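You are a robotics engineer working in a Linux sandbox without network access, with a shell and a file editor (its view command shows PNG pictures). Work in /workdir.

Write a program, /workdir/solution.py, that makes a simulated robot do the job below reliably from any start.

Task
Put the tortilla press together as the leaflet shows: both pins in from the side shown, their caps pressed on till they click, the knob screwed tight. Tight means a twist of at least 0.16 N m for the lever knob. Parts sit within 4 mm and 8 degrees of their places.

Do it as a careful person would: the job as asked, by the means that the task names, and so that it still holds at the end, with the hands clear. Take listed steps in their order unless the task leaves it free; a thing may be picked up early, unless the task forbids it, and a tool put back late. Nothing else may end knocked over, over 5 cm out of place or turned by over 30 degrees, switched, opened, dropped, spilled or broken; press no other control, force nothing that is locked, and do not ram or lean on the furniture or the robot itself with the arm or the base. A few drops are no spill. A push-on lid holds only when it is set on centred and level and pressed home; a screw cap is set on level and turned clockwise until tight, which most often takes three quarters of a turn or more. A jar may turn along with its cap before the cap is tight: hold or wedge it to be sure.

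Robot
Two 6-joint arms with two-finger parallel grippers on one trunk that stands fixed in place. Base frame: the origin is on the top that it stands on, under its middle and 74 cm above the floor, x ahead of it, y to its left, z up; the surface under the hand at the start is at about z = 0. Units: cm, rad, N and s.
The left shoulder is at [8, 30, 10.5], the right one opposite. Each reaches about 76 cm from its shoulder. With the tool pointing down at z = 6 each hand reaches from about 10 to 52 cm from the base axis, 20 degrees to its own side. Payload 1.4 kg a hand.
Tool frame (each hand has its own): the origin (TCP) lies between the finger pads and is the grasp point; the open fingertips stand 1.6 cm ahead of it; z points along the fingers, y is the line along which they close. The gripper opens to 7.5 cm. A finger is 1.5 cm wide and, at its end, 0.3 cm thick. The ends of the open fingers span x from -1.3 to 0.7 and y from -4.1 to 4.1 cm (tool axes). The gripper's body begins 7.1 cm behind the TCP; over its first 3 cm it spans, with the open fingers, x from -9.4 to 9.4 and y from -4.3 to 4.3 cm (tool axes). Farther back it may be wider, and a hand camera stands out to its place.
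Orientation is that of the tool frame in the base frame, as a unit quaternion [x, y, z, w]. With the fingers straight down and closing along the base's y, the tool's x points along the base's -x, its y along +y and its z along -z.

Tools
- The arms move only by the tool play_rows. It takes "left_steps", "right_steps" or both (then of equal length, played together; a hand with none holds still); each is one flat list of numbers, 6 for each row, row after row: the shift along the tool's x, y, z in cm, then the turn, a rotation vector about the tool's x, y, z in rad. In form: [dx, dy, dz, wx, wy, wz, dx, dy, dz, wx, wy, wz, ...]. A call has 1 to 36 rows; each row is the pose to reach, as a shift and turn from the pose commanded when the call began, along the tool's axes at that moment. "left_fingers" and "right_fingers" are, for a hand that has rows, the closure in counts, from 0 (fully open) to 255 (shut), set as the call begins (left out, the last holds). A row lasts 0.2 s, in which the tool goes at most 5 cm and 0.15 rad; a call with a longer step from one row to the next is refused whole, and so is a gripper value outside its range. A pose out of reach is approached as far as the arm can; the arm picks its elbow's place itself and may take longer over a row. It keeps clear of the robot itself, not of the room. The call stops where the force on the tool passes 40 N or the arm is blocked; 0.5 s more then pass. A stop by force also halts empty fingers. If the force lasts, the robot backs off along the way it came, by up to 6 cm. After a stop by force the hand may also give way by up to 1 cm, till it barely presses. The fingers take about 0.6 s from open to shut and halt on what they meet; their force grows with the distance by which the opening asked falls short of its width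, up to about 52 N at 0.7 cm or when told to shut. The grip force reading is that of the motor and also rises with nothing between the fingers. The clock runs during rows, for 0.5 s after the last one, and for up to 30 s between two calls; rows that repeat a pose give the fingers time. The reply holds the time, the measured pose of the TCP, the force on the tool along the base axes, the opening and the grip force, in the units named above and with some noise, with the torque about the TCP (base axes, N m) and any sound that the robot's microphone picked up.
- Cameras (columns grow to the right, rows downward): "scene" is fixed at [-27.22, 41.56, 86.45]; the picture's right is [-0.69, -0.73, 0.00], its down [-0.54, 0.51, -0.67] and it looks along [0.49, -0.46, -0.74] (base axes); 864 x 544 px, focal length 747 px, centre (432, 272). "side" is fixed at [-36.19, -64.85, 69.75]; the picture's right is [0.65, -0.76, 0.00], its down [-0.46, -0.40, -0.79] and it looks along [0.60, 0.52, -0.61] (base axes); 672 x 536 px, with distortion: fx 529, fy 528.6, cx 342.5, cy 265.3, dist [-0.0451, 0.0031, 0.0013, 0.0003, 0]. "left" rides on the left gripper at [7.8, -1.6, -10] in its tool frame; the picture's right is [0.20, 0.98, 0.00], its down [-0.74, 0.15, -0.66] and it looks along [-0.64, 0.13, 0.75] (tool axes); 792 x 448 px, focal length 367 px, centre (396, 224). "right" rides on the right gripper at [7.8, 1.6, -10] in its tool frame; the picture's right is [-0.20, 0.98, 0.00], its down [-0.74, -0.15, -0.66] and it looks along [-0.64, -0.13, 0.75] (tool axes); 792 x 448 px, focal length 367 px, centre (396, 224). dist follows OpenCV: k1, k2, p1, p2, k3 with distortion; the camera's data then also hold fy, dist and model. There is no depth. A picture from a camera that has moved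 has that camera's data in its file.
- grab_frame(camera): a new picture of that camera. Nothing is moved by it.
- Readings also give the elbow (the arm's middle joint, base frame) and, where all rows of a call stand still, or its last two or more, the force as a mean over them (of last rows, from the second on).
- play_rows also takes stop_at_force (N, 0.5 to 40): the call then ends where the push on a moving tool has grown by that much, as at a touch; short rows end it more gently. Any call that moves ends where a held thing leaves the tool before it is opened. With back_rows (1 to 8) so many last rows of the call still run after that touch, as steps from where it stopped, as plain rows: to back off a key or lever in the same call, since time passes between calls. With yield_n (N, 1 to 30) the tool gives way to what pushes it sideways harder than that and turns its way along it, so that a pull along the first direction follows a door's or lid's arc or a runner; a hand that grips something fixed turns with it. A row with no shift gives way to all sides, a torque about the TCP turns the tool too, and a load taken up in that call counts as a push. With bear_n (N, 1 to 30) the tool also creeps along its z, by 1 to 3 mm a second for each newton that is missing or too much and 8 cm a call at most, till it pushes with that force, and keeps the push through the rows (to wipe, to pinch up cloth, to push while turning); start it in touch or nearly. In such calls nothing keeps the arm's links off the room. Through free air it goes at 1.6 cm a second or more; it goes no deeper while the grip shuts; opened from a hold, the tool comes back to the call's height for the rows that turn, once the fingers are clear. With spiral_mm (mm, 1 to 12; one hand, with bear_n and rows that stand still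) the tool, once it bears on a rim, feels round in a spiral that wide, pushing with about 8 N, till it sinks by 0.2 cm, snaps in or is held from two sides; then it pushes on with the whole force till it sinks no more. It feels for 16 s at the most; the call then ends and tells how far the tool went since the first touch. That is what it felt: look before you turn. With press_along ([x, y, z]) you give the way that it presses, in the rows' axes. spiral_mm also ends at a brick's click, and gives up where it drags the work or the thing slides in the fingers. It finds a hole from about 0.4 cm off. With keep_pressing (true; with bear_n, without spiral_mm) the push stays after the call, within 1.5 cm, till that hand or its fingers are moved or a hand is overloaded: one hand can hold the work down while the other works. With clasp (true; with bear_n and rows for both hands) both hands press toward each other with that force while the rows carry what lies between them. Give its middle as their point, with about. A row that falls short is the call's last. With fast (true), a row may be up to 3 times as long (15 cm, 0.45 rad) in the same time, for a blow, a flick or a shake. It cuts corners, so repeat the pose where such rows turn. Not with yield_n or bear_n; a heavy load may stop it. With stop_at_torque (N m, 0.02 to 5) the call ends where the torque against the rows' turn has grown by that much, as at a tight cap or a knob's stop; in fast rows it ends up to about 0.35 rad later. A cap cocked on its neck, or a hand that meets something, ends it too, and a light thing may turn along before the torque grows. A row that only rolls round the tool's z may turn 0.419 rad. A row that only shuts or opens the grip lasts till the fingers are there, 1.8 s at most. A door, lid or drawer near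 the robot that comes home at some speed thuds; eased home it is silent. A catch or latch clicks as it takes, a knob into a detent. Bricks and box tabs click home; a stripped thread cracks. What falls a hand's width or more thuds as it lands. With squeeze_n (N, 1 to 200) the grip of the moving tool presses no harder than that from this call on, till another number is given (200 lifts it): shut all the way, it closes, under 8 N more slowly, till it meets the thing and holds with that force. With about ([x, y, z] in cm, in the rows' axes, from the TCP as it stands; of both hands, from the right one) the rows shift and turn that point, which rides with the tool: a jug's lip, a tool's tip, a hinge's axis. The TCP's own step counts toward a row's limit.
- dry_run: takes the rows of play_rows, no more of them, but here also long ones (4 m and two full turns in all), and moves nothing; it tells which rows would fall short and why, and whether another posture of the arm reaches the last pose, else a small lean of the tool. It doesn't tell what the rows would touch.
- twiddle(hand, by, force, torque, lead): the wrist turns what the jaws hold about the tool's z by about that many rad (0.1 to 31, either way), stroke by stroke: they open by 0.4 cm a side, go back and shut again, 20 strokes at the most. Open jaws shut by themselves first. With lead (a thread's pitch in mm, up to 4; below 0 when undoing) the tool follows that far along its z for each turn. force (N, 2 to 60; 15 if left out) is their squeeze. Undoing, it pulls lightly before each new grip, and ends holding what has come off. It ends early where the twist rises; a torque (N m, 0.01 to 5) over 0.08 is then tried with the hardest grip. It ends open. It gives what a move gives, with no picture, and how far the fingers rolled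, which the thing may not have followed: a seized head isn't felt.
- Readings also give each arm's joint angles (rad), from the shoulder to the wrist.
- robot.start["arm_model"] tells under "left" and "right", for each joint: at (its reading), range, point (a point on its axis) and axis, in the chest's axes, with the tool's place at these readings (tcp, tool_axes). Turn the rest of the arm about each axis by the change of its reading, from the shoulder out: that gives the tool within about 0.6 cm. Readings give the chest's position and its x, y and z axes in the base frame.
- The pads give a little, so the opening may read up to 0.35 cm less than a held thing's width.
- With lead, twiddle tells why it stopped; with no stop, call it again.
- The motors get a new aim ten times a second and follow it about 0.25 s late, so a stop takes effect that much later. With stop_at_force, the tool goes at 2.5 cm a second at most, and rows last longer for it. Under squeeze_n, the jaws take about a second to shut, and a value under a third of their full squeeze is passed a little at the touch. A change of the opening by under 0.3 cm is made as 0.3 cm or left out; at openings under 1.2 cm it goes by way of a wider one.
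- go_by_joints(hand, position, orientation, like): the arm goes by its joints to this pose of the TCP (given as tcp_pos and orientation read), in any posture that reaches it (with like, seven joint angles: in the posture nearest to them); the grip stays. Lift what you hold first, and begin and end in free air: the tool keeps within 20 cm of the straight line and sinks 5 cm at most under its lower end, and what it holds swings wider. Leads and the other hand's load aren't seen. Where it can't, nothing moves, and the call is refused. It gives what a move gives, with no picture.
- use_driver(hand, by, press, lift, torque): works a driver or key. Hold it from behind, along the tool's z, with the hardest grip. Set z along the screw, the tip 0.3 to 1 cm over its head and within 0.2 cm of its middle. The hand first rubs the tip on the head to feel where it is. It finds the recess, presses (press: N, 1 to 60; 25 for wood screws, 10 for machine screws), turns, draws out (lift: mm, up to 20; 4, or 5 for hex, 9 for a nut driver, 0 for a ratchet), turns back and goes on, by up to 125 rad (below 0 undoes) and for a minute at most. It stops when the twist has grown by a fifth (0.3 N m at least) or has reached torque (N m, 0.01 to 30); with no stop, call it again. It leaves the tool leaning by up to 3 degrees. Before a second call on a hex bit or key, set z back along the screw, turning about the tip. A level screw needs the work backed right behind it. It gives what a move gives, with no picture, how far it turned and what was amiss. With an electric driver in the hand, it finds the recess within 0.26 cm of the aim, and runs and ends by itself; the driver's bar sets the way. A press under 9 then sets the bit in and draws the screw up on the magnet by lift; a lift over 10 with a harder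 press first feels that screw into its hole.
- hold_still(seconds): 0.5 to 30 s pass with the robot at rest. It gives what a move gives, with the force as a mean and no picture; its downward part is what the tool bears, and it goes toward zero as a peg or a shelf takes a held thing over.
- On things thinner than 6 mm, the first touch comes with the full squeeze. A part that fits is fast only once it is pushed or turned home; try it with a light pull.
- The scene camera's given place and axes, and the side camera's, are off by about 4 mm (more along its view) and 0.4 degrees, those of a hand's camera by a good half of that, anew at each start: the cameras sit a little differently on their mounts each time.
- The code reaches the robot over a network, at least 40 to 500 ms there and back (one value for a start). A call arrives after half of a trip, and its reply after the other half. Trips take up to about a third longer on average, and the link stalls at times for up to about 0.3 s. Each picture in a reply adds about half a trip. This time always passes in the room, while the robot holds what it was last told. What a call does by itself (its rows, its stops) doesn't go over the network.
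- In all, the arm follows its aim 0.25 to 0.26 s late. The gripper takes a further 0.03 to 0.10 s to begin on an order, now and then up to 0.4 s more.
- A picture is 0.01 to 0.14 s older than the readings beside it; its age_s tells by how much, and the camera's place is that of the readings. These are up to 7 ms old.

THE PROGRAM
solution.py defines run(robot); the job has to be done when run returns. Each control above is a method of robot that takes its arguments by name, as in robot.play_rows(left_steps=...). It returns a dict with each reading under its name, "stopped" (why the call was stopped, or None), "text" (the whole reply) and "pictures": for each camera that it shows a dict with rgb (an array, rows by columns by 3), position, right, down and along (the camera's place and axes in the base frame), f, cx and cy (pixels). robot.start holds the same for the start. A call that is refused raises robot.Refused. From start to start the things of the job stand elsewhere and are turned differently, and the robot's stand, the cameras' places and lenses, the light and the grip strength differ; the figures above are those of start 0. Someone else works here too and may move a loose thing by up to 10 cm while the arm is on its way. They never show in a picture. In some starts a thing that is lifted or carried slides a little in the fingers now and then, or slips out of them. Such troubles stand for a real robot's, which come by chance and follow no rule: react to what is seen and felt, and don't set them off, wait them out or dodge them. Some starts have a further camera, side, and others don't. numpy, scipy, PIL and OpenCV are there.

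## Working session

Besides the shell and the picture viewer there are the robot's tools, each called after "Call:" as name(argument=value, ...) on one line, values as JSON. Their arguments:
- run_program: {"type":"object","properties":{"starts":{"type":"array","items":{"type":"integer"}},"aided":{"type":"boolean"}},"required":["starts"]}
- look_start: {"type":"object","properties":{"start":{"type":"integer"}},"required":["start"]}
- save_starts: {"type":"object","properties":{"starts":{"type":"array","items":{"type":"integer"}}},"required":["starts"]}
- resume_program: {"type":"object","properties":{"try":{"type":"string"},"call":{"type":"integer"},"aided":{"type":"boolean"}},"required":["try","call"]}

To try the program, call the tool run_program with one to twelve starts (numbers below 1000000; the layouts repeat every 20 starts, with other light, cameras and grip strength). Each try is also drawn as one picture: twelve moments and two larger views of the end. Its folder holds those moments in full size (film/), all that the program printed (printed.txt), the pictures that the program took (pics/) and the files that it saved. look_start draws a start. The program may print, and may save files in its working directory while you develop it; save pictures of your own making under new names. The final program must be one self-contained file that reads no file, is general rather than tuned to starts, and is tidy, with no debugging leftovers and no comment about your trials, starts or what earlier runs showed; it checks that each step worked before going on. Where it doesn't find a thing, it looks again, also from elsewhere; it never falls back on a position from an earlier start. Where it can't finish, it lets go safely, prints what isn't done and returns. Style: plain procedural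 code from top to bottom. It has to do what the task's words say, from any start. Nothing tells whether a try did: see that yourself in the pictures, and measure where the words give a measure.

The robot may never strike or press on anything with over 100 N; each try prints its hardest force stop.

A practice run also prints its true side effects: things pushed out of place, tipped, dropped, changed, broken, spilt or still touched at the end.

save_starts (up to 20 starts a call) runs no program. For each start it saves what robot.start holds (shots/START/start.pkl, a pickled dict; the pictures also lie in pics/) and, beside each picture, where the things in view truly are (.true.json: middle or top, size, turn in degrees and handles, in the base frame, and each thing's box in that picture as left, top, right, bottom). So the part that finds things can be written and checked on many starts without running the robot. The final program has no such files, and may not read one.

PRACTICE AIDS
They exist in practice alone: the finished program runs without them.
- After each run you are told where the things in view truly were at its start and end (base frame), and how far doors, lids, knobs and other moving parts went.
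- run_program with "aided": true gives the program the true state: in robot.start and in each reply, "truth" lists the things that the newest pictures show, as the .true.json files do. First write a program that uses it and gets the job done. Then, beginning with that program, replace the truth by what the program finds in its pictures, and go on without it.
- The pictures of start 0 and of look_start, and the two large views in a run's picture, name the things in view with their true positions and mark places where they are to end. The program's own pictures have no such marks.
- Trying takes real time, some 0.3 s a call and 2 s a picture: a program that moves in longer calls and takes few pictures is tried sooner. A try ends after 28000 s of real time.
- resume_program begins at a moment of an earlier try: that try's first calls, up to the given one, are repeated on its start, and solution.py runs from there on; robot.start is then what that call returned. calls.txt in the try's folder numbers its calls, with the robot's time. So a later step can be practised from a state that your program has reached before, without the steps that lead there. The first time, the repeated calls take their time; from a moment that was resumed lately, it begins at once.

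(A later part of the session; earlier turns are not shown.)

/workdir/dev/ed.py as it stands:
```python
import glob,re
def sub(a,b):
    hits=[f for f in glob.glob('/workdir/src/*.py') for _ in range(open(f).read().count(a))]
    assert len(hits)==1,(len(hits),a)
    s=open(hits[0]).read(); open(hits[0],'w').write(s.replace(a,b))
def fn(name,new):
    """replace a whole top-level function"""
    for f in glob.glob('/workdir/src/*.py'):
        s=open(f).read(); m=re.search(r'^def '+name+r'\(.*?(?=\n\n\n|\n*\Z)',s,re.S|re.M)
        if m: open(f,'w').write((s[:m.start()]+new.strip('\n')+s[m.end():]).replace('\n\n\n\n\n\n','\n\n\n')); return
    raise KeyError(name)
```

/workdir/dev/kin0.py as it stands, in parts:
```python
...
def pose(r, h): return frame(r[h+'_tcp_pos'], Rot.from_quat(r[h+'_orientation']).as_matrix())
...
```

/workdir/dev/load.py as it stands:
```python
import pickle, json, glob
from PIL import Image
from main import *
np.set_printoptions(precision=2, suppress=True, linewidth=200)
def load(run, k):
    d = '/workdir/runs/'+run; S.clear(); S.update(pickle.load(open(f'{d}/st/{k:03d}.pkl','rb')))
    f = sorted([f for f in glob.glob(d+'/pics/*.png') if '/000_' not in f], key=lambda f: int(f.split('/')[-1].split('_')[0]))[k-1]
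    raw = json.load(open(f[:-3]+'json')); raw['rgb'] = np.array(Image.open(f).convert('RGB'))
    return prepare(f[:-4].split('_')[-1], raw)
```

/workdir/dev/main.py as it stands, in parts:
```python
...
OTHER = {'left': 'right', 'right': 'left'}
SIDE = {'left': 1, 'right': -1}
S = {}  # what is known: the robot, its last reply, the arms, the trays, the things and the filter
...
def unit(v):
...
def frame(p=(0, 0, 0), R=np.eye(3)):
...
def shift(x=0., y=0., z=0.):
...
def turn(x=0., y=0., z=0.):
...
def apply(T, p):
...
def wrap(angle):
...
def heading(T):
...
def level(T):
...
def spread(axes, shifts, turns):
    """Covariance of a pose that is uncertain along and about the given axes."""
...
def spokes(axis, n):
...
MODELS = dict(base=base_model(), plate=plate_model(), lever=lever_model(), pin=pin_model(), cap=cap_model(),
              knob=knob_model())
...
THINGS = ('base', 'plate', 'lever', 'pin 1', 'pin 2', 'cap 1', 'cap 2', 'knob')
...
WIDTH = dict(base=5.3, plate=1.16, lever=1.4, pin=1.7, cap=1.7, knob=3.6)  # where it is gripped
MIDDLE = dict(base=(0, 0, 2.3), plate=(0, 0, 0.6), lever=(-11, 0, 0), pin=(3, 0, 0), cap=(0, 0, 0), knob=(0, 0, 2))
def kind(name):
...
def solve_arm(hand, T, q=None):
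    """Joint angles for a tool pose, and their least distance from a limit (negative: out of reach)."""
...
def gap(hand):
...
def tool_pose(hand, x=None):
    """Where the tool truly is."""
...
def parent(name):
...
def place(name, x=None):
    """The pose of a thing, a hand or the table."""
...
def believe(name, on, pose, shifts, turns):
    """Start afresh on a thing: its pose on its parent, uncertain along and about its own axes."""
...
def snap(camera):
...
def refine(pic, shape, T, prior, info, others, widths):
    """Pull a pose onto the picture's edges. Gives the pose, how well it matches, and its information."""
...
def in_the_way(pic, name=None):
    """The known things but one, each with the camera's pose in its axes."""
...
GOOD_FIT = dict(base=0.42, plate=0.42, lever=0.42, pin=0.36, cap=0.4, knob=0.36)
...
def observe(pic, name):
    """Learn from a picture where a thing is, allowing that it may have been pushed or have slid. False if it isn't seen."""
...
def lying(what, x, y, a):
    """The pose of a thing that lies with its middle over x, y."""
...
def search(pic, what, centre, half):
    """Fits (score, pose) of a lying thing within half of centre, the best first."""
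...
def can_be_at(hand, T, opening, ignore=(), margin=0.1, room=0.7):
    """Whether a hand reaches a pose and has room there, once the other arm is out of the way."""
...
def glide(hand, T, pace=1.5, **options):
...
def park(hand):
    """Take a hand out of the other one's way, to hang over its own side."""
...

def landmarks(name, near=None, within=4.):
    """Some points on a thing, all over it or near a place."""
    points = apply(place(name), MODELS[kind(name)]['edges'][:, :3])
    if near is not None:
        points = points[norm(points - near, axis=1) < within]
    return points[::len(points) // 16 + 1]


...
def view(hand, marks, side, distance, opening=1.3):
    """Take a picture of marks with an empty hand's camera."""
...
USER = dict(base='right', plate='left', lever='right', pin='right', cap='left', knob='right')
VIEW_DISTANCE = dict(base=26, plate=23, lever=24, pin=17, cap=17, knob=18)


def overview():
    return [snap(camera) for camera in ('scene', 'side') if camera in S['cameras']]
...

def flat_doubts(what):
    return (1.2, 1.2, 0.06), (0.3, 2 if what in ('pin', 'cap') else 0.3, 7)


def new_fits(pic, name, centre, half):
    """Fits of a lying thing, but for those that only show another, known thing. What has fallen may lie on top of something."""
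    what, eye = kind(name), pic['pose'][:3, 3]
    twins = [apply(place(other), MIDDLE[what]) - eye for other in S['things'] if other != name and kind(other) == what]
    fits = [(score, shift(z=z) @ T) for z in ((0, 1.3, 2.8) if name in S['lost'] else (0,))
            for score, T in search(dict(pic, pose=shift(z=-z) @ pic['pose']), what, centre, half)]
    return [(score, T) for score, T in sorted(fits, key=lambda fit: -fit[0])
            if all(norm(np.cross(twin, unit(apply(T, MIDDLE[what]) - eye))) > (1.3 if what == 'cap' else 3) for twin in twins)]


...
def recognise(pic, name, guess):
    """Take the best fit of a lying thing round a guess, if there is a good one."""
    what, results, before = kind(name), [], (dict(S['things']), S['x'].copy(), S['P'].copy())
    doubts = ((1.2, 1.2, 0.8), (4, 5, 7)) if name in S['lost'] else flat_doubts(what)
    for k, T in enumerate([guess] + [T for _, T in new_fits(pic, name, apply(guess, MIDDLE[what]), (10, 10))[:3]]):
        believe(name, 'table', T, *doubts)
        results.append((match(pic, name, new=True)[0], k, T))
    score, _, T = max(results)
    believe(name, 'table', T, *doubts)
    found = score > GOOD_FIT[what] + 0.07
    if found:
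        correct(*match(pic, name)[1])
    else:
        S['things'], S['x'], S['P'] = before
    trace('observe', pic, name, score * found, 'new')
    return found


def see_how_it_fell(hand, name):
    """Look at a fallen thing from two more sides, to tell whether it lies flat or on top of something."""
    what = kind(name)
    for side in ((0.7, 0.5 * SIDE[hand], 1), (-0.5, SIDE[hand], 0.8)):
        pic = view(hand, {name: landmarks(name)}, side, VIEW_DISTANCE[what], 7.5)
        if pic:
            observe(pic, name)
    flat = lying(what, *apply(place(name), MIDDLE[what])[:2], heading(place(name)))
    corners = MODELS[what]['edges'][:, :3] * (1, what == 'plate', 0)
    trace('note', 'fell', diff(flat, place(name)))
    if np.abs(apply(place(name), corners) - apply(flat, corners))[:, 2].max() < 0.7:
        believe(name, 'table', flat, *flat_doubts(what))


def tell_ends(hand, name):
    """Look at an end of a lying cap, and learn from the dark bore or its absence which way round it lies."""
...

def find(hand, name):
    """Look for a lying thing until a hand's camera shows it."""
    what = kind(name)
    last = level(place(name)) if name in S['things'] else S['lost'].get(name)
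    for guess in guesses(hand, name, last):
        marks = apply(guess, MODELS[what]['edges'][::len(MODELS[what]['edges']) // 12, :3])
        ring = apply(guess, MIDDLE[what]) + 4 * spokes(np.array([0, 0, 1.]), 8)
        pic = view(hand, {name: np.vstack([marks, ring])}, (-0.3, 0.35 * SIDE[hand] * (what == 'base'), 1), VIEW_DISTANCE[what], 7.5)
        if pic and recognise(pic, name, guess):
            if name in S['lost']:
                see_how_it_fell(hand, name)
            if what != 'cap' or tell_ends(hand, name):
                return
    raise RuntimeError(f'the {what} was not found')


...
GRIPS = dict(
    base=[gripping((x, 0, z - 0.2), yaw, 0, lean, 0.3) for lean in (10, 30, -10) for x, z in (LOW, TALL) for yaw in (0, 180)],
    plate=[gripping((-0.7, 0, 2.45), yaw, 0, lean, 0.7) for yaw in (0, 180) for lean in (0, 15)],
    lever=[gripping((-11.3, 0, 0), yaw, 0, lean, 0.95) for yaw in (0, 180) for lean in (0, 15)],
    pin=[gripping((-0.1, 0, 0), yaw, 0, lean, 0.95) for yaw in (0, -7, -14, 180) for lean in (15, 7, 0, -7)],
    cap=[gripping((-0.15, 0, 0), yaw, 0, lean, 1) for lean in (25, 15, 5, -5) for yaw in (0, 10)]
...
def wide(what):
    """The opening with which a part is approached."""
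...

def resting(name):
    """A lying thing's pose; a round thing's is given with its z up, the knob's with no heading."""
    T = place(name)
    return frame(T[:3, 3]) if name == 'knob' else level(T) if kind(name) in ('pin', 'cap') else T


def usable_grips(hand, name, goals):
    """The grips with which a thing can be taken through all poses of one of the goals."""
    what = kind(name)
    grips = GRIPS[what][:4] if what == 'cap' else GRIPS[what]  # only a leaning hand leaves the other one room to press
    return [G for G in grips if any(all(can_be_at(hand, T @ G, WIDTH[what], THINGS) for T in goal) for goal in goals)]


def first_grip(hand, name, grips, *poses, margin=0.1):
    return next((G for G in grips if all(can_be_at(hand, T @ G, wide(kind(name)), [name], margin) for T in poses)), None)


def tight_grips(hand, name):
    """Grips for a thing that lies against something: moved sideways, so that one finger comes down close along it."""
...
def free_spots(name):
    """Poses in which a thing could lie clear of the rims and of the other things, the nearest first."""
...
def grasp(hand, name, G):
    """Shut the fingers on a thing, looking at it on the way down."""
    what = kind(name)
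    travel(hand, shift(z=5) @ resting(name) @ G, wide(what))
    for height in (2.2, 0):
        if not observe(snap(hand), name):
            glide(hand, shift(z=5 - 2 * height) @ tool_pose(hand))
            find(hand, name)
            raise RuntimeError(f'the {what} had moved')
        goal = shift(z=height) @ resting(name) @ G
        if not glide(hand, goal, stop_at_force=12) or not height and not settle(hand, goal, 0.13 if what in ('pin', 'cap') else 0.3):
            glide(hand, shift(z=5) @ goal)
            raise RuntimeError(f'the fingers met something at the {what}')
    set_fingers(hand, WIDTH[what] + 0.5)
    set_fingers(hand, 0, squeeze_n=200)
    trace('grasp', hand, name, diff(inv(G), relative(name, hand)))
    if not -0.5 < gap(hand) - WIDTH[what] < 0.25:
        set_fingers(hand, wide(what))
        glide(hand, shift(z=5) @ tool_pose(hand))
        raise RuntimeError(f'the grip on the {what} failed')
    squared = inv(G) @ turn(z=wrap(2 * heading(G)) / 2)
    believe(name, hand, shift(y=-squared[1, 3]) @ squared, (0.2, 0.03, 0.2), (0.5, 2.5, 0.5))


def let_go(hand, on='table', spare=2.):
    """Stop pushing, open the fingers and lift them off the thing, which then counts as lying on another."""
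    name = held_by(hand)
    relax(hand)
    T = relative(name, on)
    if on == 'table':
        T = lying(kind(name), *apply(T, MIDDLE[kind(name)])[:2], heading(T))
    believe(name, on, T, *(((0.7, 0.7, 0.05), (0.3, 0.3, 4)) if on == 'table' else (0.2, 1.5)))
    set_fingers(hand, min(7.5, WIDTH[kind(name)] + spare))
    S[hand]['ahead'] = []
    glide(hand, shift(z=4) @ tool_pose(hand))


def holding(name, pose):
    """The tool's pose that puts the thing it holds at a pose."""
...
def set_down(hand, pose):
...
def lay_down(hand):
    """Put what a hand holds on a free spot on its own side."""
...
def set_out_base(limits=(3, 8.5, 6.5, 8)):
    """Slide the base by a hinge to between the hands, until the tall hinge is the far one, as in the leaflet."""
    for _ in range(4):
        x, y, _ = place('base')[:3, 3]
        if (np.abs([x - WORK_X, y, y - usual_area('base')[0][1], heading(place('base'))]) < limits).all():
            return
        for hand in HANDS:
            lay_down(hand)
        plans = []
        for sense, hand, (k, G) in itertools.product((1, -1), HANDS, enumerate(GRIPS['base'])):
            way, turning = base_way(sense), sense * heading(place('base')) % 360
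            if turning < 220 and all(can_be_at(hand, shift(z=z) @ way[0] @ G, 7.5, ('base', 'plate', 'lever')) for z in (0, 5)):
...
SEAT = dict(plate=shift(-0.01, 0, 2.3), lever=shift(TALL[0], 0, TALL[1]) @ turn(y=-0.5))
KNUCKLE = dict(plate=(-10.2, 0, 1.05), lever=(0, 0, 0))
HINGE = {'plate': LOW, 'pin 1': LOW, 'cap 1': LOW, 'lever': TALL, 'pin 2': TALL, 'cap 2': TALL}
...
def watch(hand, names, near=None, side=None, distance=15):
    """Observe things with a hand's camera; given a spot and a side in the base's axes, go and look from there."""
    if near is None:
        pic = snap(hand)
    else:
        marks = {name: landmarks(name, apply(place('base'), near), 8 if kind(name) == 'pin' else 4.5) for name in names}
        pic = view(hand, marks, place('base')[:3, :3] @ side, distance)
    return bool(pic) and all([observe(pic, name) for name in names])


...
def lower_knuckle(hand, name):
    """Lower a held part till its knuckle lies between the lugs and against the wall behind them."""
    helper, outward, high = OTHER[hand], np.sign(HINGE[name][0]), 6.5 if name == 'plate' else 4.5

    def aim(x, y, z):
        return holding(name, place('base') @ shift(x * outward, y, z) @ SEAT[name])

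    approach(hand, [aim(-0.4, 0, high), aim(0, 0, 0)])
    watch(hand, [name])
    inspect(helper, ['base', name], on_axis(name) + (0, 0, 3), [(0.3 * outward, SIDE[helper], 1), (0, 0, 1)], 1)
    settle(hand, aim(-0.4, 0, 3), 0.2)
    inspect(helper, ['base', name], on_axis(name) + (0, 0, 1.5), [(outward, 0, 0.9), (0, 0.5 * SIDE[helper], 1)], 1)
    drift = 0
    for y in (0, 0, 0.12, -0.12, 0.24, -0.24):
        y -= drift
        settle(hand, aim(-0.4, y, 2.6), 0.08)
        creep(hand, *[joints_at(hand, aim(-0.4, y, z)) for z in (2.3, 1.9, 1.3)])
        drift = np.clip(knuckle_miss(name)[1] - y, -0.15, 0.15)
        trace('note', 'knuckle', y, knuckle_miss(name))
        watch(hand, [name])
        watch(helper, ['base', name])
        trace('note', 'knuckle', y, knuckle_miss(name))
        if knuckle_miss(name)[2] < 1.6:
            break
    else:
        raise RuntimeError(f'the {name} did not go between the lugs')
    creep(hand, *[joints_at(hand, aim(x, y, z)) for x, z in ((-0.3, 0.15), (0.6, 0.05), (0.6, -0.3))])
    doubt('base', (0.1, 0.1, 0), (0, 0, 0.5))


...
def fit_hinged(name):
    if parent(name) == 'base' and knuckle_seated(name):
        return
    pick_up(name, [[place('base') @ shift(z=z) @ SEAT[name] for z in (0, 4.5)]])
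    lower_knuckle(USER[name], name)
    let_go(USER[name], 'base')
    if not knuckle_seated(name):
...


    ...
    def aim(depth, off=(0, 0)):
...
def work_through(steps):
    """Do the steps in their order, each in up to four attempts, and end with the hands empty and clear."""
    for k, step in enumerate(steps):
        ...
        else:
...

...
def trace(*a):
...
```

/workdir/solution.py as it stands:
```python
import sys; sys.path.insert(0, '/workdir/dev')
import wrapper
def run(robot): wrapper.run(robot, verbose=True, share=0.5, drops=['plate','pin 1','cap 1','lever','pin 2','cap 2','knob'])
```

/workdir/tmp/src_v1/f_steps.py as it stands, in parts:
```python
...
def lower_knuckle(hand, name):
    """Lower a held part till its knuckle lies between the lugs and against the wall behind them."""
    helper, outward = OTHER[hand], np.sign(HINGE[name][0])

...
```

View /workdir/tmp/s.png

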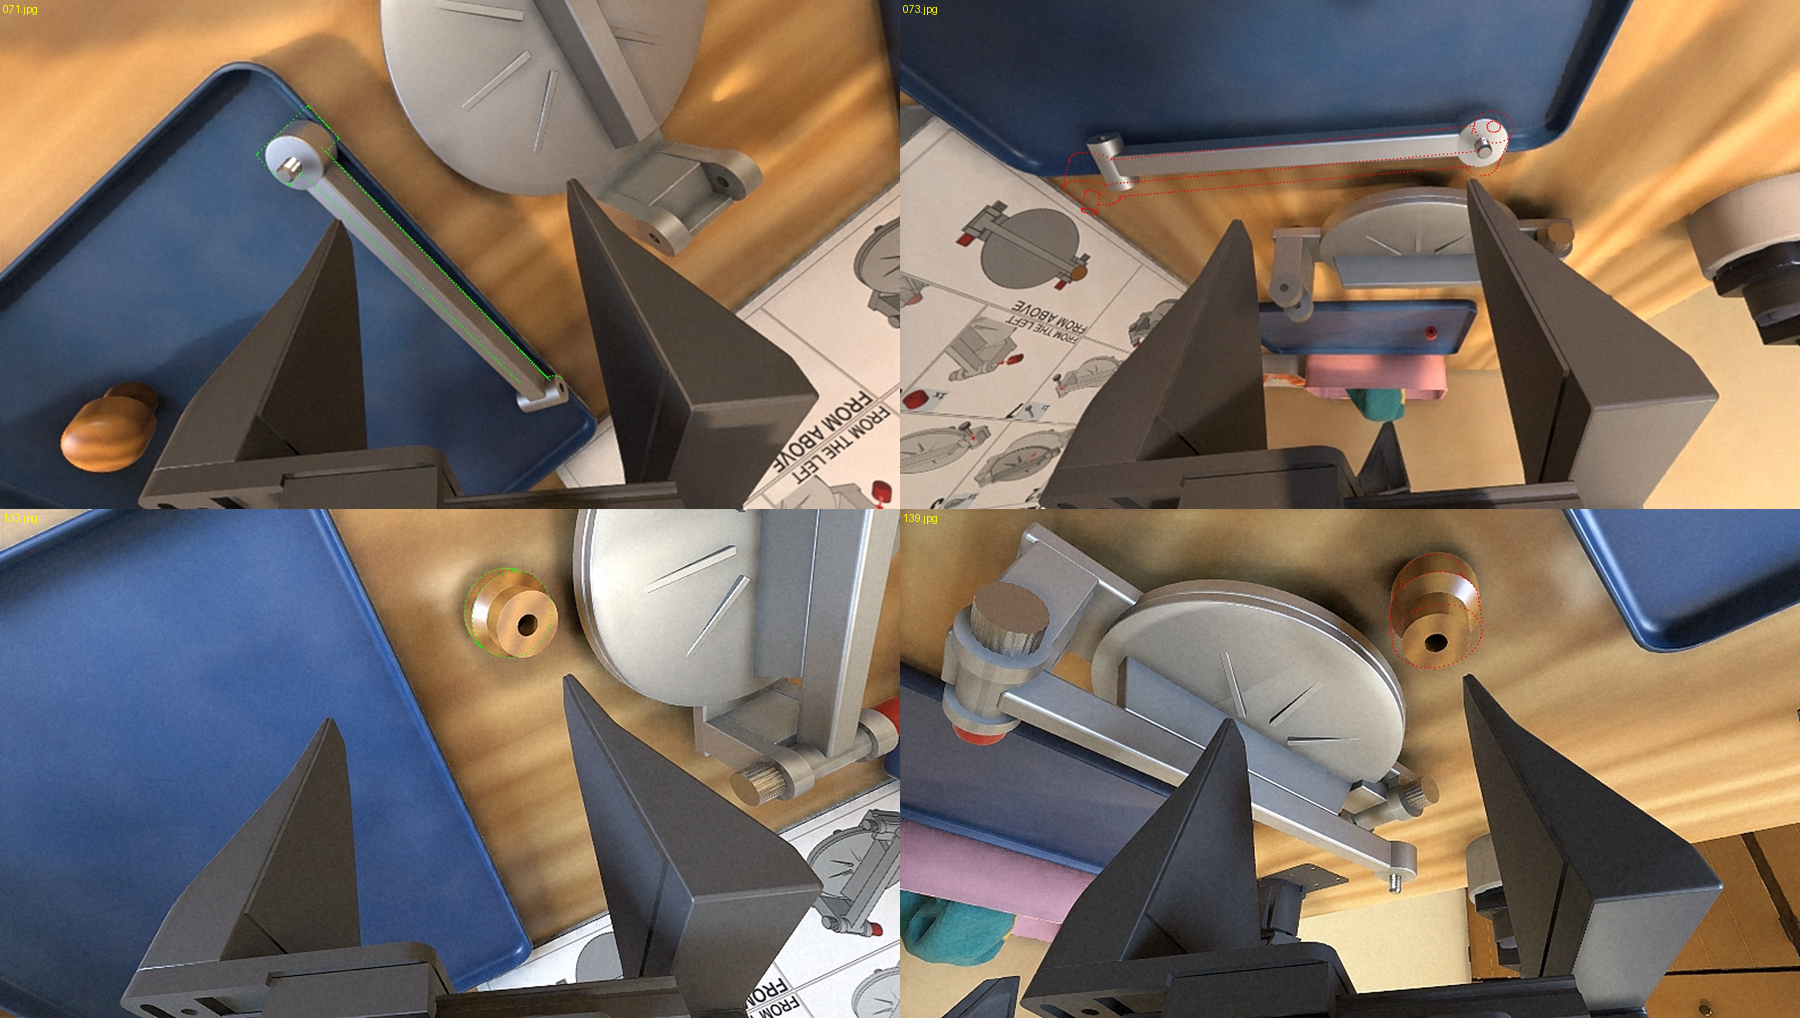

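```bash
cd /workdir/dev; export OMP_NUM_THREADS=1; cat > e0.py <<'E'
from ed import *
fn('flat_doubts', '')
fn('new_fits', '''def new_fits(pic, name, centre, half, z=0.):
    """Fits of a thing that lies z over the table, but for those that only show another, known thing."""
    what, eye = kind(name), pic['pose'][:3, 3]
    twins = [apply(place(other), MIDDLE[what]) - eye for other in S['things'] if other != name and kind(other) == what]
    fits = [(score, shift(z=z) @ T) for score, T in search(dict(pic, pose=shift(z=-z) @ pic['pose']), what, centre, half)]
    return [(score, T) for score, T in fits
            if all(norm(np.cross(twin, unit(apply(T, MIDDLE[what]) - eye))) > (1.3 if what == 'cap' else 3) for twin in twins)]
''')
sub("    doubts = ((1.2, 1.2, 0.8), (4, 5, 7)) if name in S['lost'] else flat_doubts(what)", "    doubts = (1.2, 1.2, 0.06), (0.3, 2 if what in ('pin', 'cap') else 0.3, 7)")
fn('see_how_it_fell', '''def fit_in_all(pics, name, T):
    """Pull a pose onto the edges in several pictures. Gives the mean score and the pose."""
    shape = MODELS[kind(name)]
    for width in (7, 5, 3.5, 2.2, 1.5):
        cov, scores = spread(np.eye(3), 1.5, 15), []
        for pic in pics:
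            R, prior = np.kron(np.eye(2), pic['pose'][:3, :3]), inv(pic['pose']) @ T
            fitted, score, H = refine(pic, shape, prior, prior, R.T @ inv(cov) @ R, in_the_way(pic, name), (width,))
            T, cov = pic['pose'] @ fitted, R @ inv(H) @ R.T + spread(np.eye(3), 0.08, 0.3)
            scores.append(score)
    return np.mean(scores), T


def recognise_fallen(pic, name, guess):
    """Fit a thing that may lie askew, or on top of something, in pictures from three sides."""
    hand, what = pic['camera'], kind(name)
    fits = [fit for z in HEAP for fit in new_fits(pic, name, apply(guess, MIDDLE[what]), (10, 10), z)]
    score, guess = max(fits, key=lambda fit: fit[0], default=(0, None))
    if score < 0.33:
        return False
    sides = (0.7, 0.5 * SIDE[hand], 1), (-0.5, SIDE[hand], 0.8)
    pics = list(filter(None, [pic] + [view(hand, {name: landmarks(name, guess)}, side, VIEW_DISTANCE[what], 7.5) for side in sides]))
    fits = [fit_in_all(pics[k:] + pics[:k], name, T @ tumble) for k, pic in enumerate(pics) for z in HEAP
            for _, T in new_fits(pic, name, apply(guess, MIDDLE[what]), (5, 5), z)[:3] for tumble in TUMBLES.get(what, [np.eye(4)])]
    score, T = max(fits, key=lambda fit: fit[0], default=(0, None))
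    trace('note', 'fell', score, *([T[:3, 3], T[2, :3]] if score else []))
    if score > GOOD_FIT[what]:
        believe(name, 'table', T, 0.2, 1.5)
        observe(pics[-1], name)
    return score > GOOD_FIT[what]
''')
sub('''        if pic and recognise(pic, name, guess):
            if name in S['lost']:
                see_how_it_fell(hand, name)
            if what != 'cap' or tell_ends(hand, name):
                return
''', '''        found = pic and (recognise_fallen if name in S['lost'] else recognise)(pic, name, guess)
        if found and (what != 'cap' or tell_ends(hand, name)):
            return
''')
sub('''        marks = apply(guess, MODELS[what]['edges'][::len(MODELS[what]['edges']) // 12, :3])
        ring = apply(guess, MIDDLE[what]) + 4 * spokes(np.array([0, 0, 1.]), 8)
        pic = view(hand, {name: np.vstack([marks, ring])}, ''', '''        marks = np.vstack([landmarks(name, guess), apply(guess, MIDDLE[what]) + 4 * spokes(np.array([0, 0, 1.]), 8)])
        pic = view(hand, {name: marks}, ''')
sub('''VIEW_DISTANCE = dict(base=26, plate=23, lever=24, pin=17, cap=17, knob=18)
''', '''VIEW_DISTANCE = dict(base=26, plate=23, lever=24, pin=17, cap=17, knob=18)
HEAP = (0, 1.3, 2.8, 5)  # heights at which a fallen thing is looked for
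TUMBLES = dict(lever=[turn(x=a) for a in (0, 35, -35, 90, -90)], pin=[turn(y=a) for a in (0, 20, -20)])
''')
fn('landmarks', '''def landmarks(name, T=None, near=None, within=4.):
    """Some points on a thing, where it is or at a pose: all over it, or near a place."""
    points = apply(place(name) if T is None else T, MODELS[kind(name)]['edges'][:, :3])
    if near is not None:
        points = points[norm(points - near, axis=1) < within]
    return points[::len(points) // 16 + 1]
''')
sub("landmarks(name, apply(place('base'), near), 8", "landmarks(name, None, apply(place('base'), near), 8")
fn('resting', '''def resting(name):
    """A lying thing's pose as it is gripped: a long thing's without a roll, the knob's with no heading."""
    T = place(name)
    if name == 'knob':
        return frame(T[:3, 3])
    return T if name in ('base', 'plate') else level(T) @ turn(y=-np.degrees(np.arcsin(T[2, 0])))


def toppled(name):
    """The quarter turns by which the lever lies on its side."""
    return round(place(name)[2, 1] / 1.4) if name == 'lever' else 0
''')
sub('''    squared = inv(G) @ turn(z=wrap(2 * heading(G)) / 2)
''', '''    S['lost'].pop(name, None)
    squared = inv(G) @ turn(z=wrap(2 * heading(G)) / 2) @ turn(x=90 * toppled(name))
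''')
sub("    if not -0.5 < gap(hand) - WIDTH[what] < 0.25:", "    if not -0.5 < gap(hand) - WIDTH[what] < 0.3:")
sub('''    S[hand]['ahead'] = []
    glide(hand, shift(z=4) @ tool_pose(hand))''', '''    S[hand]['ahead'], closing = [], tool_pose(hand)[:3, 1]
    glide(hand, shift(*4 * unit((0, 0, 1) - closing[2] * closing)) @ tool_pose(hand))''')
fn('pick_up', '''def better_spot(hand, name, useful):
    """A grip that a thing allows where it lies, and a pose to let it go in, so that a useful grip can be had."""
    possible = [G for G in GRIPS[kind(name)] if first_grip(hand, name, [G], resting(name)) is not None] or list(tight_grips(hand, name))
    tipping = shift(z=1.5 * abs(toppled(name))) @ turn(x=-45 * toppled(name))
    for T in free_spots(name) if possible else ():
        if first_grip(hand, name, useful, T, 0.25) is not None:
            G = first_grip(hand, name, possible, T @ tipping)
            if G is not None:
                return G, T @ tipping @ turn(x=90 * toppled(name))
    raise RuntimeError(f'the {kind(name)} cannot be gripped where it lies')


def pick_up(name, goals):
    """Lift a thing in a grip that suits one of the goals; where none can be had, lay it down better first."""
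    hand = USER[kind(name)]
    if parent(name) == hand:
        if any(all(solve_arm(hand, holding(name, T))[1] > 0.03 for T in goal) for goal in goals):
            return
        lay_down(hand)
    park(OTHER[hand])
    if name not in S['things'] or name in S['lost']:
        find(hand, name)
    useful = usable_grips(hand, name, goals, 0.1) or usable_grips(hand, name, goals, 0.03)
    if not useful:
        raise RuntimeError(f'the place for the {kind(name)} is out of reach')
    for _ in range(3):
        G, spot = first_grip(hand, name, useful, resting(name)), None
        if G is None or toppled(name):
            G, spot = better_spot(hand, name, useful)
        grasp(hand, name, G)
        glide(hand, shift(z=4.5) @ tool_pose(hand), 1)
        observe(snap(hand), name)
        if spot is None:
            return
        set_down(hand, spot)
    raise RuntimeError(f'the {kind(name)} could not be turned to a good grip')
''')
sub("def usable_grips(hand, name, goals):", "def usable_grips(hand, name, goals, margin):")
sub("can_be_at(hand, T @ G, WIDTH[what], THINGS) for T in goal)", "can_be_at(hand, T @ G, WIDTH[what], THINGS, margin) for T in goal)")
fn('first_grip', '''def first_grip(hand, name, grips, T, margin=0.1):
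    """The first of the grips in which a thing can be lifted from a pose."""
    return next((G for G in grips if can_be_at(hand, T @ G, wide(kind(name)), [name], margin)
                 and solve_arm(hand, shift(z=5) @ T @ G)[1] > 0.02), None)
''')
sub("''' ".strip()[:0] + "helper, outward, high = OTHER[hand], np.sign(HINGE[name][0]), 6.5 if name == 'plate' else 4.5", "helper, outward = OTHER[hand], np.sign(HINGE[name][0])")
sub("aim(-0.4, 0, high)", "aim(-0.4, 0, CLEAR[name])")
sub("KNUCKLE = dict(", "CLEAR = dict(plate=6.5, lever=4.5)  # how high over its seat a part is brought in\nKNUCKLE = dict(")
sub("SEAT[name] for z in (0, 4.5)]]", "SEAT[name] for z in (0, CLEAR[name])]]")
sub("each in up to four attempts", "each in up to six attempts")
sub("        for _ in range(4):\n            if attempt", "        for _ in range(6):\n            if attempt")
sub('''            find(hand, name)
            raise RuntimeError(f'the {what} had moved')''', '''            if name not in S['lost']:
                find(hand, name)
            raise RuntimeError(f'the {what} was not where it had been seen')''')
E
python3 e0.py; python3 ../build.py; cat > t0.py <<'E'
from load import *
import main as M, time, re, glob
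M.trace = lambda *a: print('   ', *a[1:]) if a[0]=='note' else None
for f in sorted(glob.glob('/workdir/runs/017*/log.txt')):
    L = open(f).read().split('\n'); run = f.split('/')[-2]
    for i, l in enumerate(L):
        if ' fell ' in l:
            o = [x for x in L[:i] if ' obs ' in x][-3:]; ks = [int(x.split()[3][1:]) for x in o]; name = re.search(r' [lr] (\w+( \d )?)', o[0]).group(1).strip()
            pics = [load(run, k) for k in ks]; guess = level(place(name)); guess = lying(kind(name), *apply(guess, MIDDLE[kind(name)])[:2], heading(guess))
            import wrapper; C = wrapper.CENTRE[kind(name)]
            true = apply(place(name), C) - [float(v) for v in re.search(r'err\[(.*?)\]', o[1]).group(1).split()]
            it = iter(pics[1:]); M.view = lambda *a: next(it); del S['things'][name]; t = time.time()
            ok = M.recognise_fallen(pics[0], name, guess)
            print(run, ks[0], name, ok, 'err', apply(place(name), C)-true if ok else '', 'old', o[2].split('err')[1], 'cpu %.0f' % (time.time()-t))
E
python3 t0.py
```

```text
    fell 0.6263018235406014 [27.90  5.52  3.17] [-0.12  0.02  0.99]
017_start1 29 plate True err [ 0.83  0.03 -0.12] old [0.90 0.01 -0.10] yaw 0.4 cpu 18
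    fell 0.5017445494876785 [20.77 -7.92  1.43] [ 0.20 -0.58  0.79]
017_start1 50 pin 1 True err [ 0.54  0.01 -0.10] old [1.14 0.59 -1.60] cpu 15
    fell 0.5495652223924569 [ 16.08 -10.80   0.81] [-0.13 -0.96  0.24]
017_start14 41 pin 1 True err [ 0.12  0.18 -0.16] old [0.09 0.24 -0.36] cpu 14
    fell 0.4205074395298076 [18.17 -9.74  0.75] [-0.09 -0.47  0.88]
017_start14 48 pin 1 True err [ 0.03  0.12 -0.24] old [0.25 0.21 -0.09] cpu 12
    fell 0.6408982229532088 [20.13 11.88  0.91] [ 0.02 -0.57  0.82]
017_start14 71 cap 1 True err [-0.65  0.54  0.08] old [-0.68 0.60 0.29] cpu 4
    fell 0.3749894289859308 [ 28.06 -11.53   2.98] [-0.29 -0.64  0.71]
017_start15 42 pin 1 True err [ 0.10 -0.95 -0.09] old [-0.59 -0.20 -0.21] cpu 12
    fell 0.4437554202291687 [ 28.12 -10.94   2.74] [-0.28  0.33  0.90]
017_start15 46 pin 1 True err [ 0.01 -0.42 -0.24] old [0.24 -0.24 0.07] cpu 14
    fell 0.32727936150899756 [ 50.20 -10.42   0.98] [ 0.00 -0.04  1.00]
017_start15 78 lever False err  old [-4.81 -5.39 -0.45] yaw -2.6 cpu 38
    fell 0.6049614921650278 [49.88 -9.87  1.00] [-0.00  0.00  1.00]
017_start15 82 lever True err [-0.02 -0.56 -0.33] old [0.21 -0.55 -0.23] yaw -1.3 cpu 37
    fell 0.5799520955601742 [ 41.88 -29.30   1.32] [-0.02  0.90  0.44]
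017_start16 42 pin 1 True err [-1.10 -0.98 -0.10] old [-1.10 -0.94 -0.26] cpu 12
    fell 0.451764670800545 [37.84 -0.21  3.87] [-0.09 -0.01  1.00]
017_start16 75 lever True err [-0.88 -0.22 -1.21] old [-0.88 -0.63 -2.09] yaw -0.5 cpu 33
    fell 0.5372077519808142 [18.06  0.57  2.99] [ 0.00 -0.08  1.00]
017_start16 80 lever True err [ 1.64 -0.71 -3.64] old [-0.73 -0.44 -0.77] yaw -0.3 cpu 28
    fell 0.47329112774107734 [ 38.48 -28.97   1.25] [-0.02 -0.51  0.86]
017_start16 100 pin 2 True err [-1.17 -0.97 -0.16] old [-1.21 -0.92 -0.31] cpu 11
    fell 0.6752172262981649 [37.93  4.60  0.87] [-0.01 -0.10  0.99]
017_start16 126 cap 2 True err [-0.70 -0.70 -0.01] old [-0.66 -0.68 0.08] cpu 3
    fell 0.5493860673490318 [39.83 11.41 -0.18] [-0.00 -0.00  1.00]
017_start17 27 plate True err [-0.24 -0.30 -0.12] old [-0.26 -0.36 -0.06] yaw -0.4 cpu 17
    fell 0.4660781597311663 [ 45.05 -13.19   1.61] [-0.01  0.43  0.90]
017_start17 71 lever True err [-0.74 -0.70 -0.30] old [-0.60 -1.61 1.43] yaw 178.3 cpu 37
    fell 0.5458297956789576 [ 45.18 -13.01   1.44] [-0.00  0.46  0.89]
017_start17 78 lever True err [-0.71 -0.65 -0.29] old [-0.89 -0.50 -3.44] yaw -0.5 cpu 38
    fell 0.49047507816799324 [28.58  1.37  3.06] [-0.12  0.02  0.99]
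017_start7 29 plate True err [-0.47 -0.00 -0.23] old [-0.33 0.04 -0.12] yaw 0.7 cpu 15
    fell 0.5321966005906759 [ 46.54 -37.82   0.83] [-0.04 -0.45  0.89]
017_start7 51 pin 1 True err [-0.18 -0.51 -0.54] old [-0.30 -0.46 -0.42] cpu 12
    fell 0.4664035047921747 [ 27.49 -12.04   0.85] [0.10 0.71 0.70]
017_start7 98 pin 2 True err [-0.47 -0.29 -0.31] old [-0.61 -0.05 -0.57] cpu 10
    fell 0.3638535015621051 [27.17 -9.98 -1.34] [-0.03  0.13  0.99]
017_start7 133 knob True err [-0.53 -0.01 -1.40] old [-0.55 -0.17 -1.03] cpu 2
    fell 0.311278948115641 [ 28.14 -10.15  -0.06] [0.38 0.04 0.92]
017_start7 138 knob False err  old [-0.80 -0.08 0.08] cpu 2
    fell 0.3572211296605258 [ 27.84 -10.33  -0.05] [0.28 0.11 0.95]
017_start7 143 knob False err  old [-0.66 -0.15 -0.60] cpu 2
```

```bash
cd /workdir; ls; ls src dev runs | head -120; wc -l src/*
```

```text
build.py
dev
pics
runs
shots
solution.py
src
start0
tmp
dev:
__pycache__
blk.py
calib.py
calib2.py
capstat.py
crop.py
e0.py
ed.py
hand.py
k1.py
kin0.py
lay.py
lg.sh
load.py
m_base.py
m_fing.py
m_parts.py
main.py
mock.py
mod0.py
reach.py
sheet.py
t0.py
t1.py
t2.py
t_bias.py
t_bore.py
t_clear.py
t_find.py
t_knob.py
t_kp.py
t_pin.py
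t_reach.py
t_route.py
t_x.py
vis0.py
wrapper.py

runs:
002_start0
003_start3
003_start5
004_start19
004_start7
005_start14
005_start19
006_start0
006_start1
006_start19
006_start8
007_start0
007_start1
007_start19
007_start22
007_start29
007_start32
007_start33
007_start8
008_start1
009_start1
010_start1
011_start1
012_start0
012_start13
012_start19
012_start22
012_start29
012_start32
012_start33
012_start8
013_start0
013_start13
013_start19
013_start22
013_start29
013_start32
013_start33
013_start8
014_start0
014_start41
014_start43
014_start44
014_start45
014_start46
014_start50
014_start51
014_start54
014_start55
014_start56
014_start58
015_start58
016_start58
017_start1
017_start14
017_start15
017_start16
017_start17
017_start4
017_start7

src:
a_geometry.py
b_state.py
c_vision.py
d_motion.py
e_handling.py
f_steps.py
z_run.py
  270 src/a_geometry.py
  211 src/b_state.py
  405 src/c_vision.py
  365 src/d_motion.py
  327 src/e_handling.py
  530 src/f_steps.py
   62 src/z_run.py
 2170 total
```

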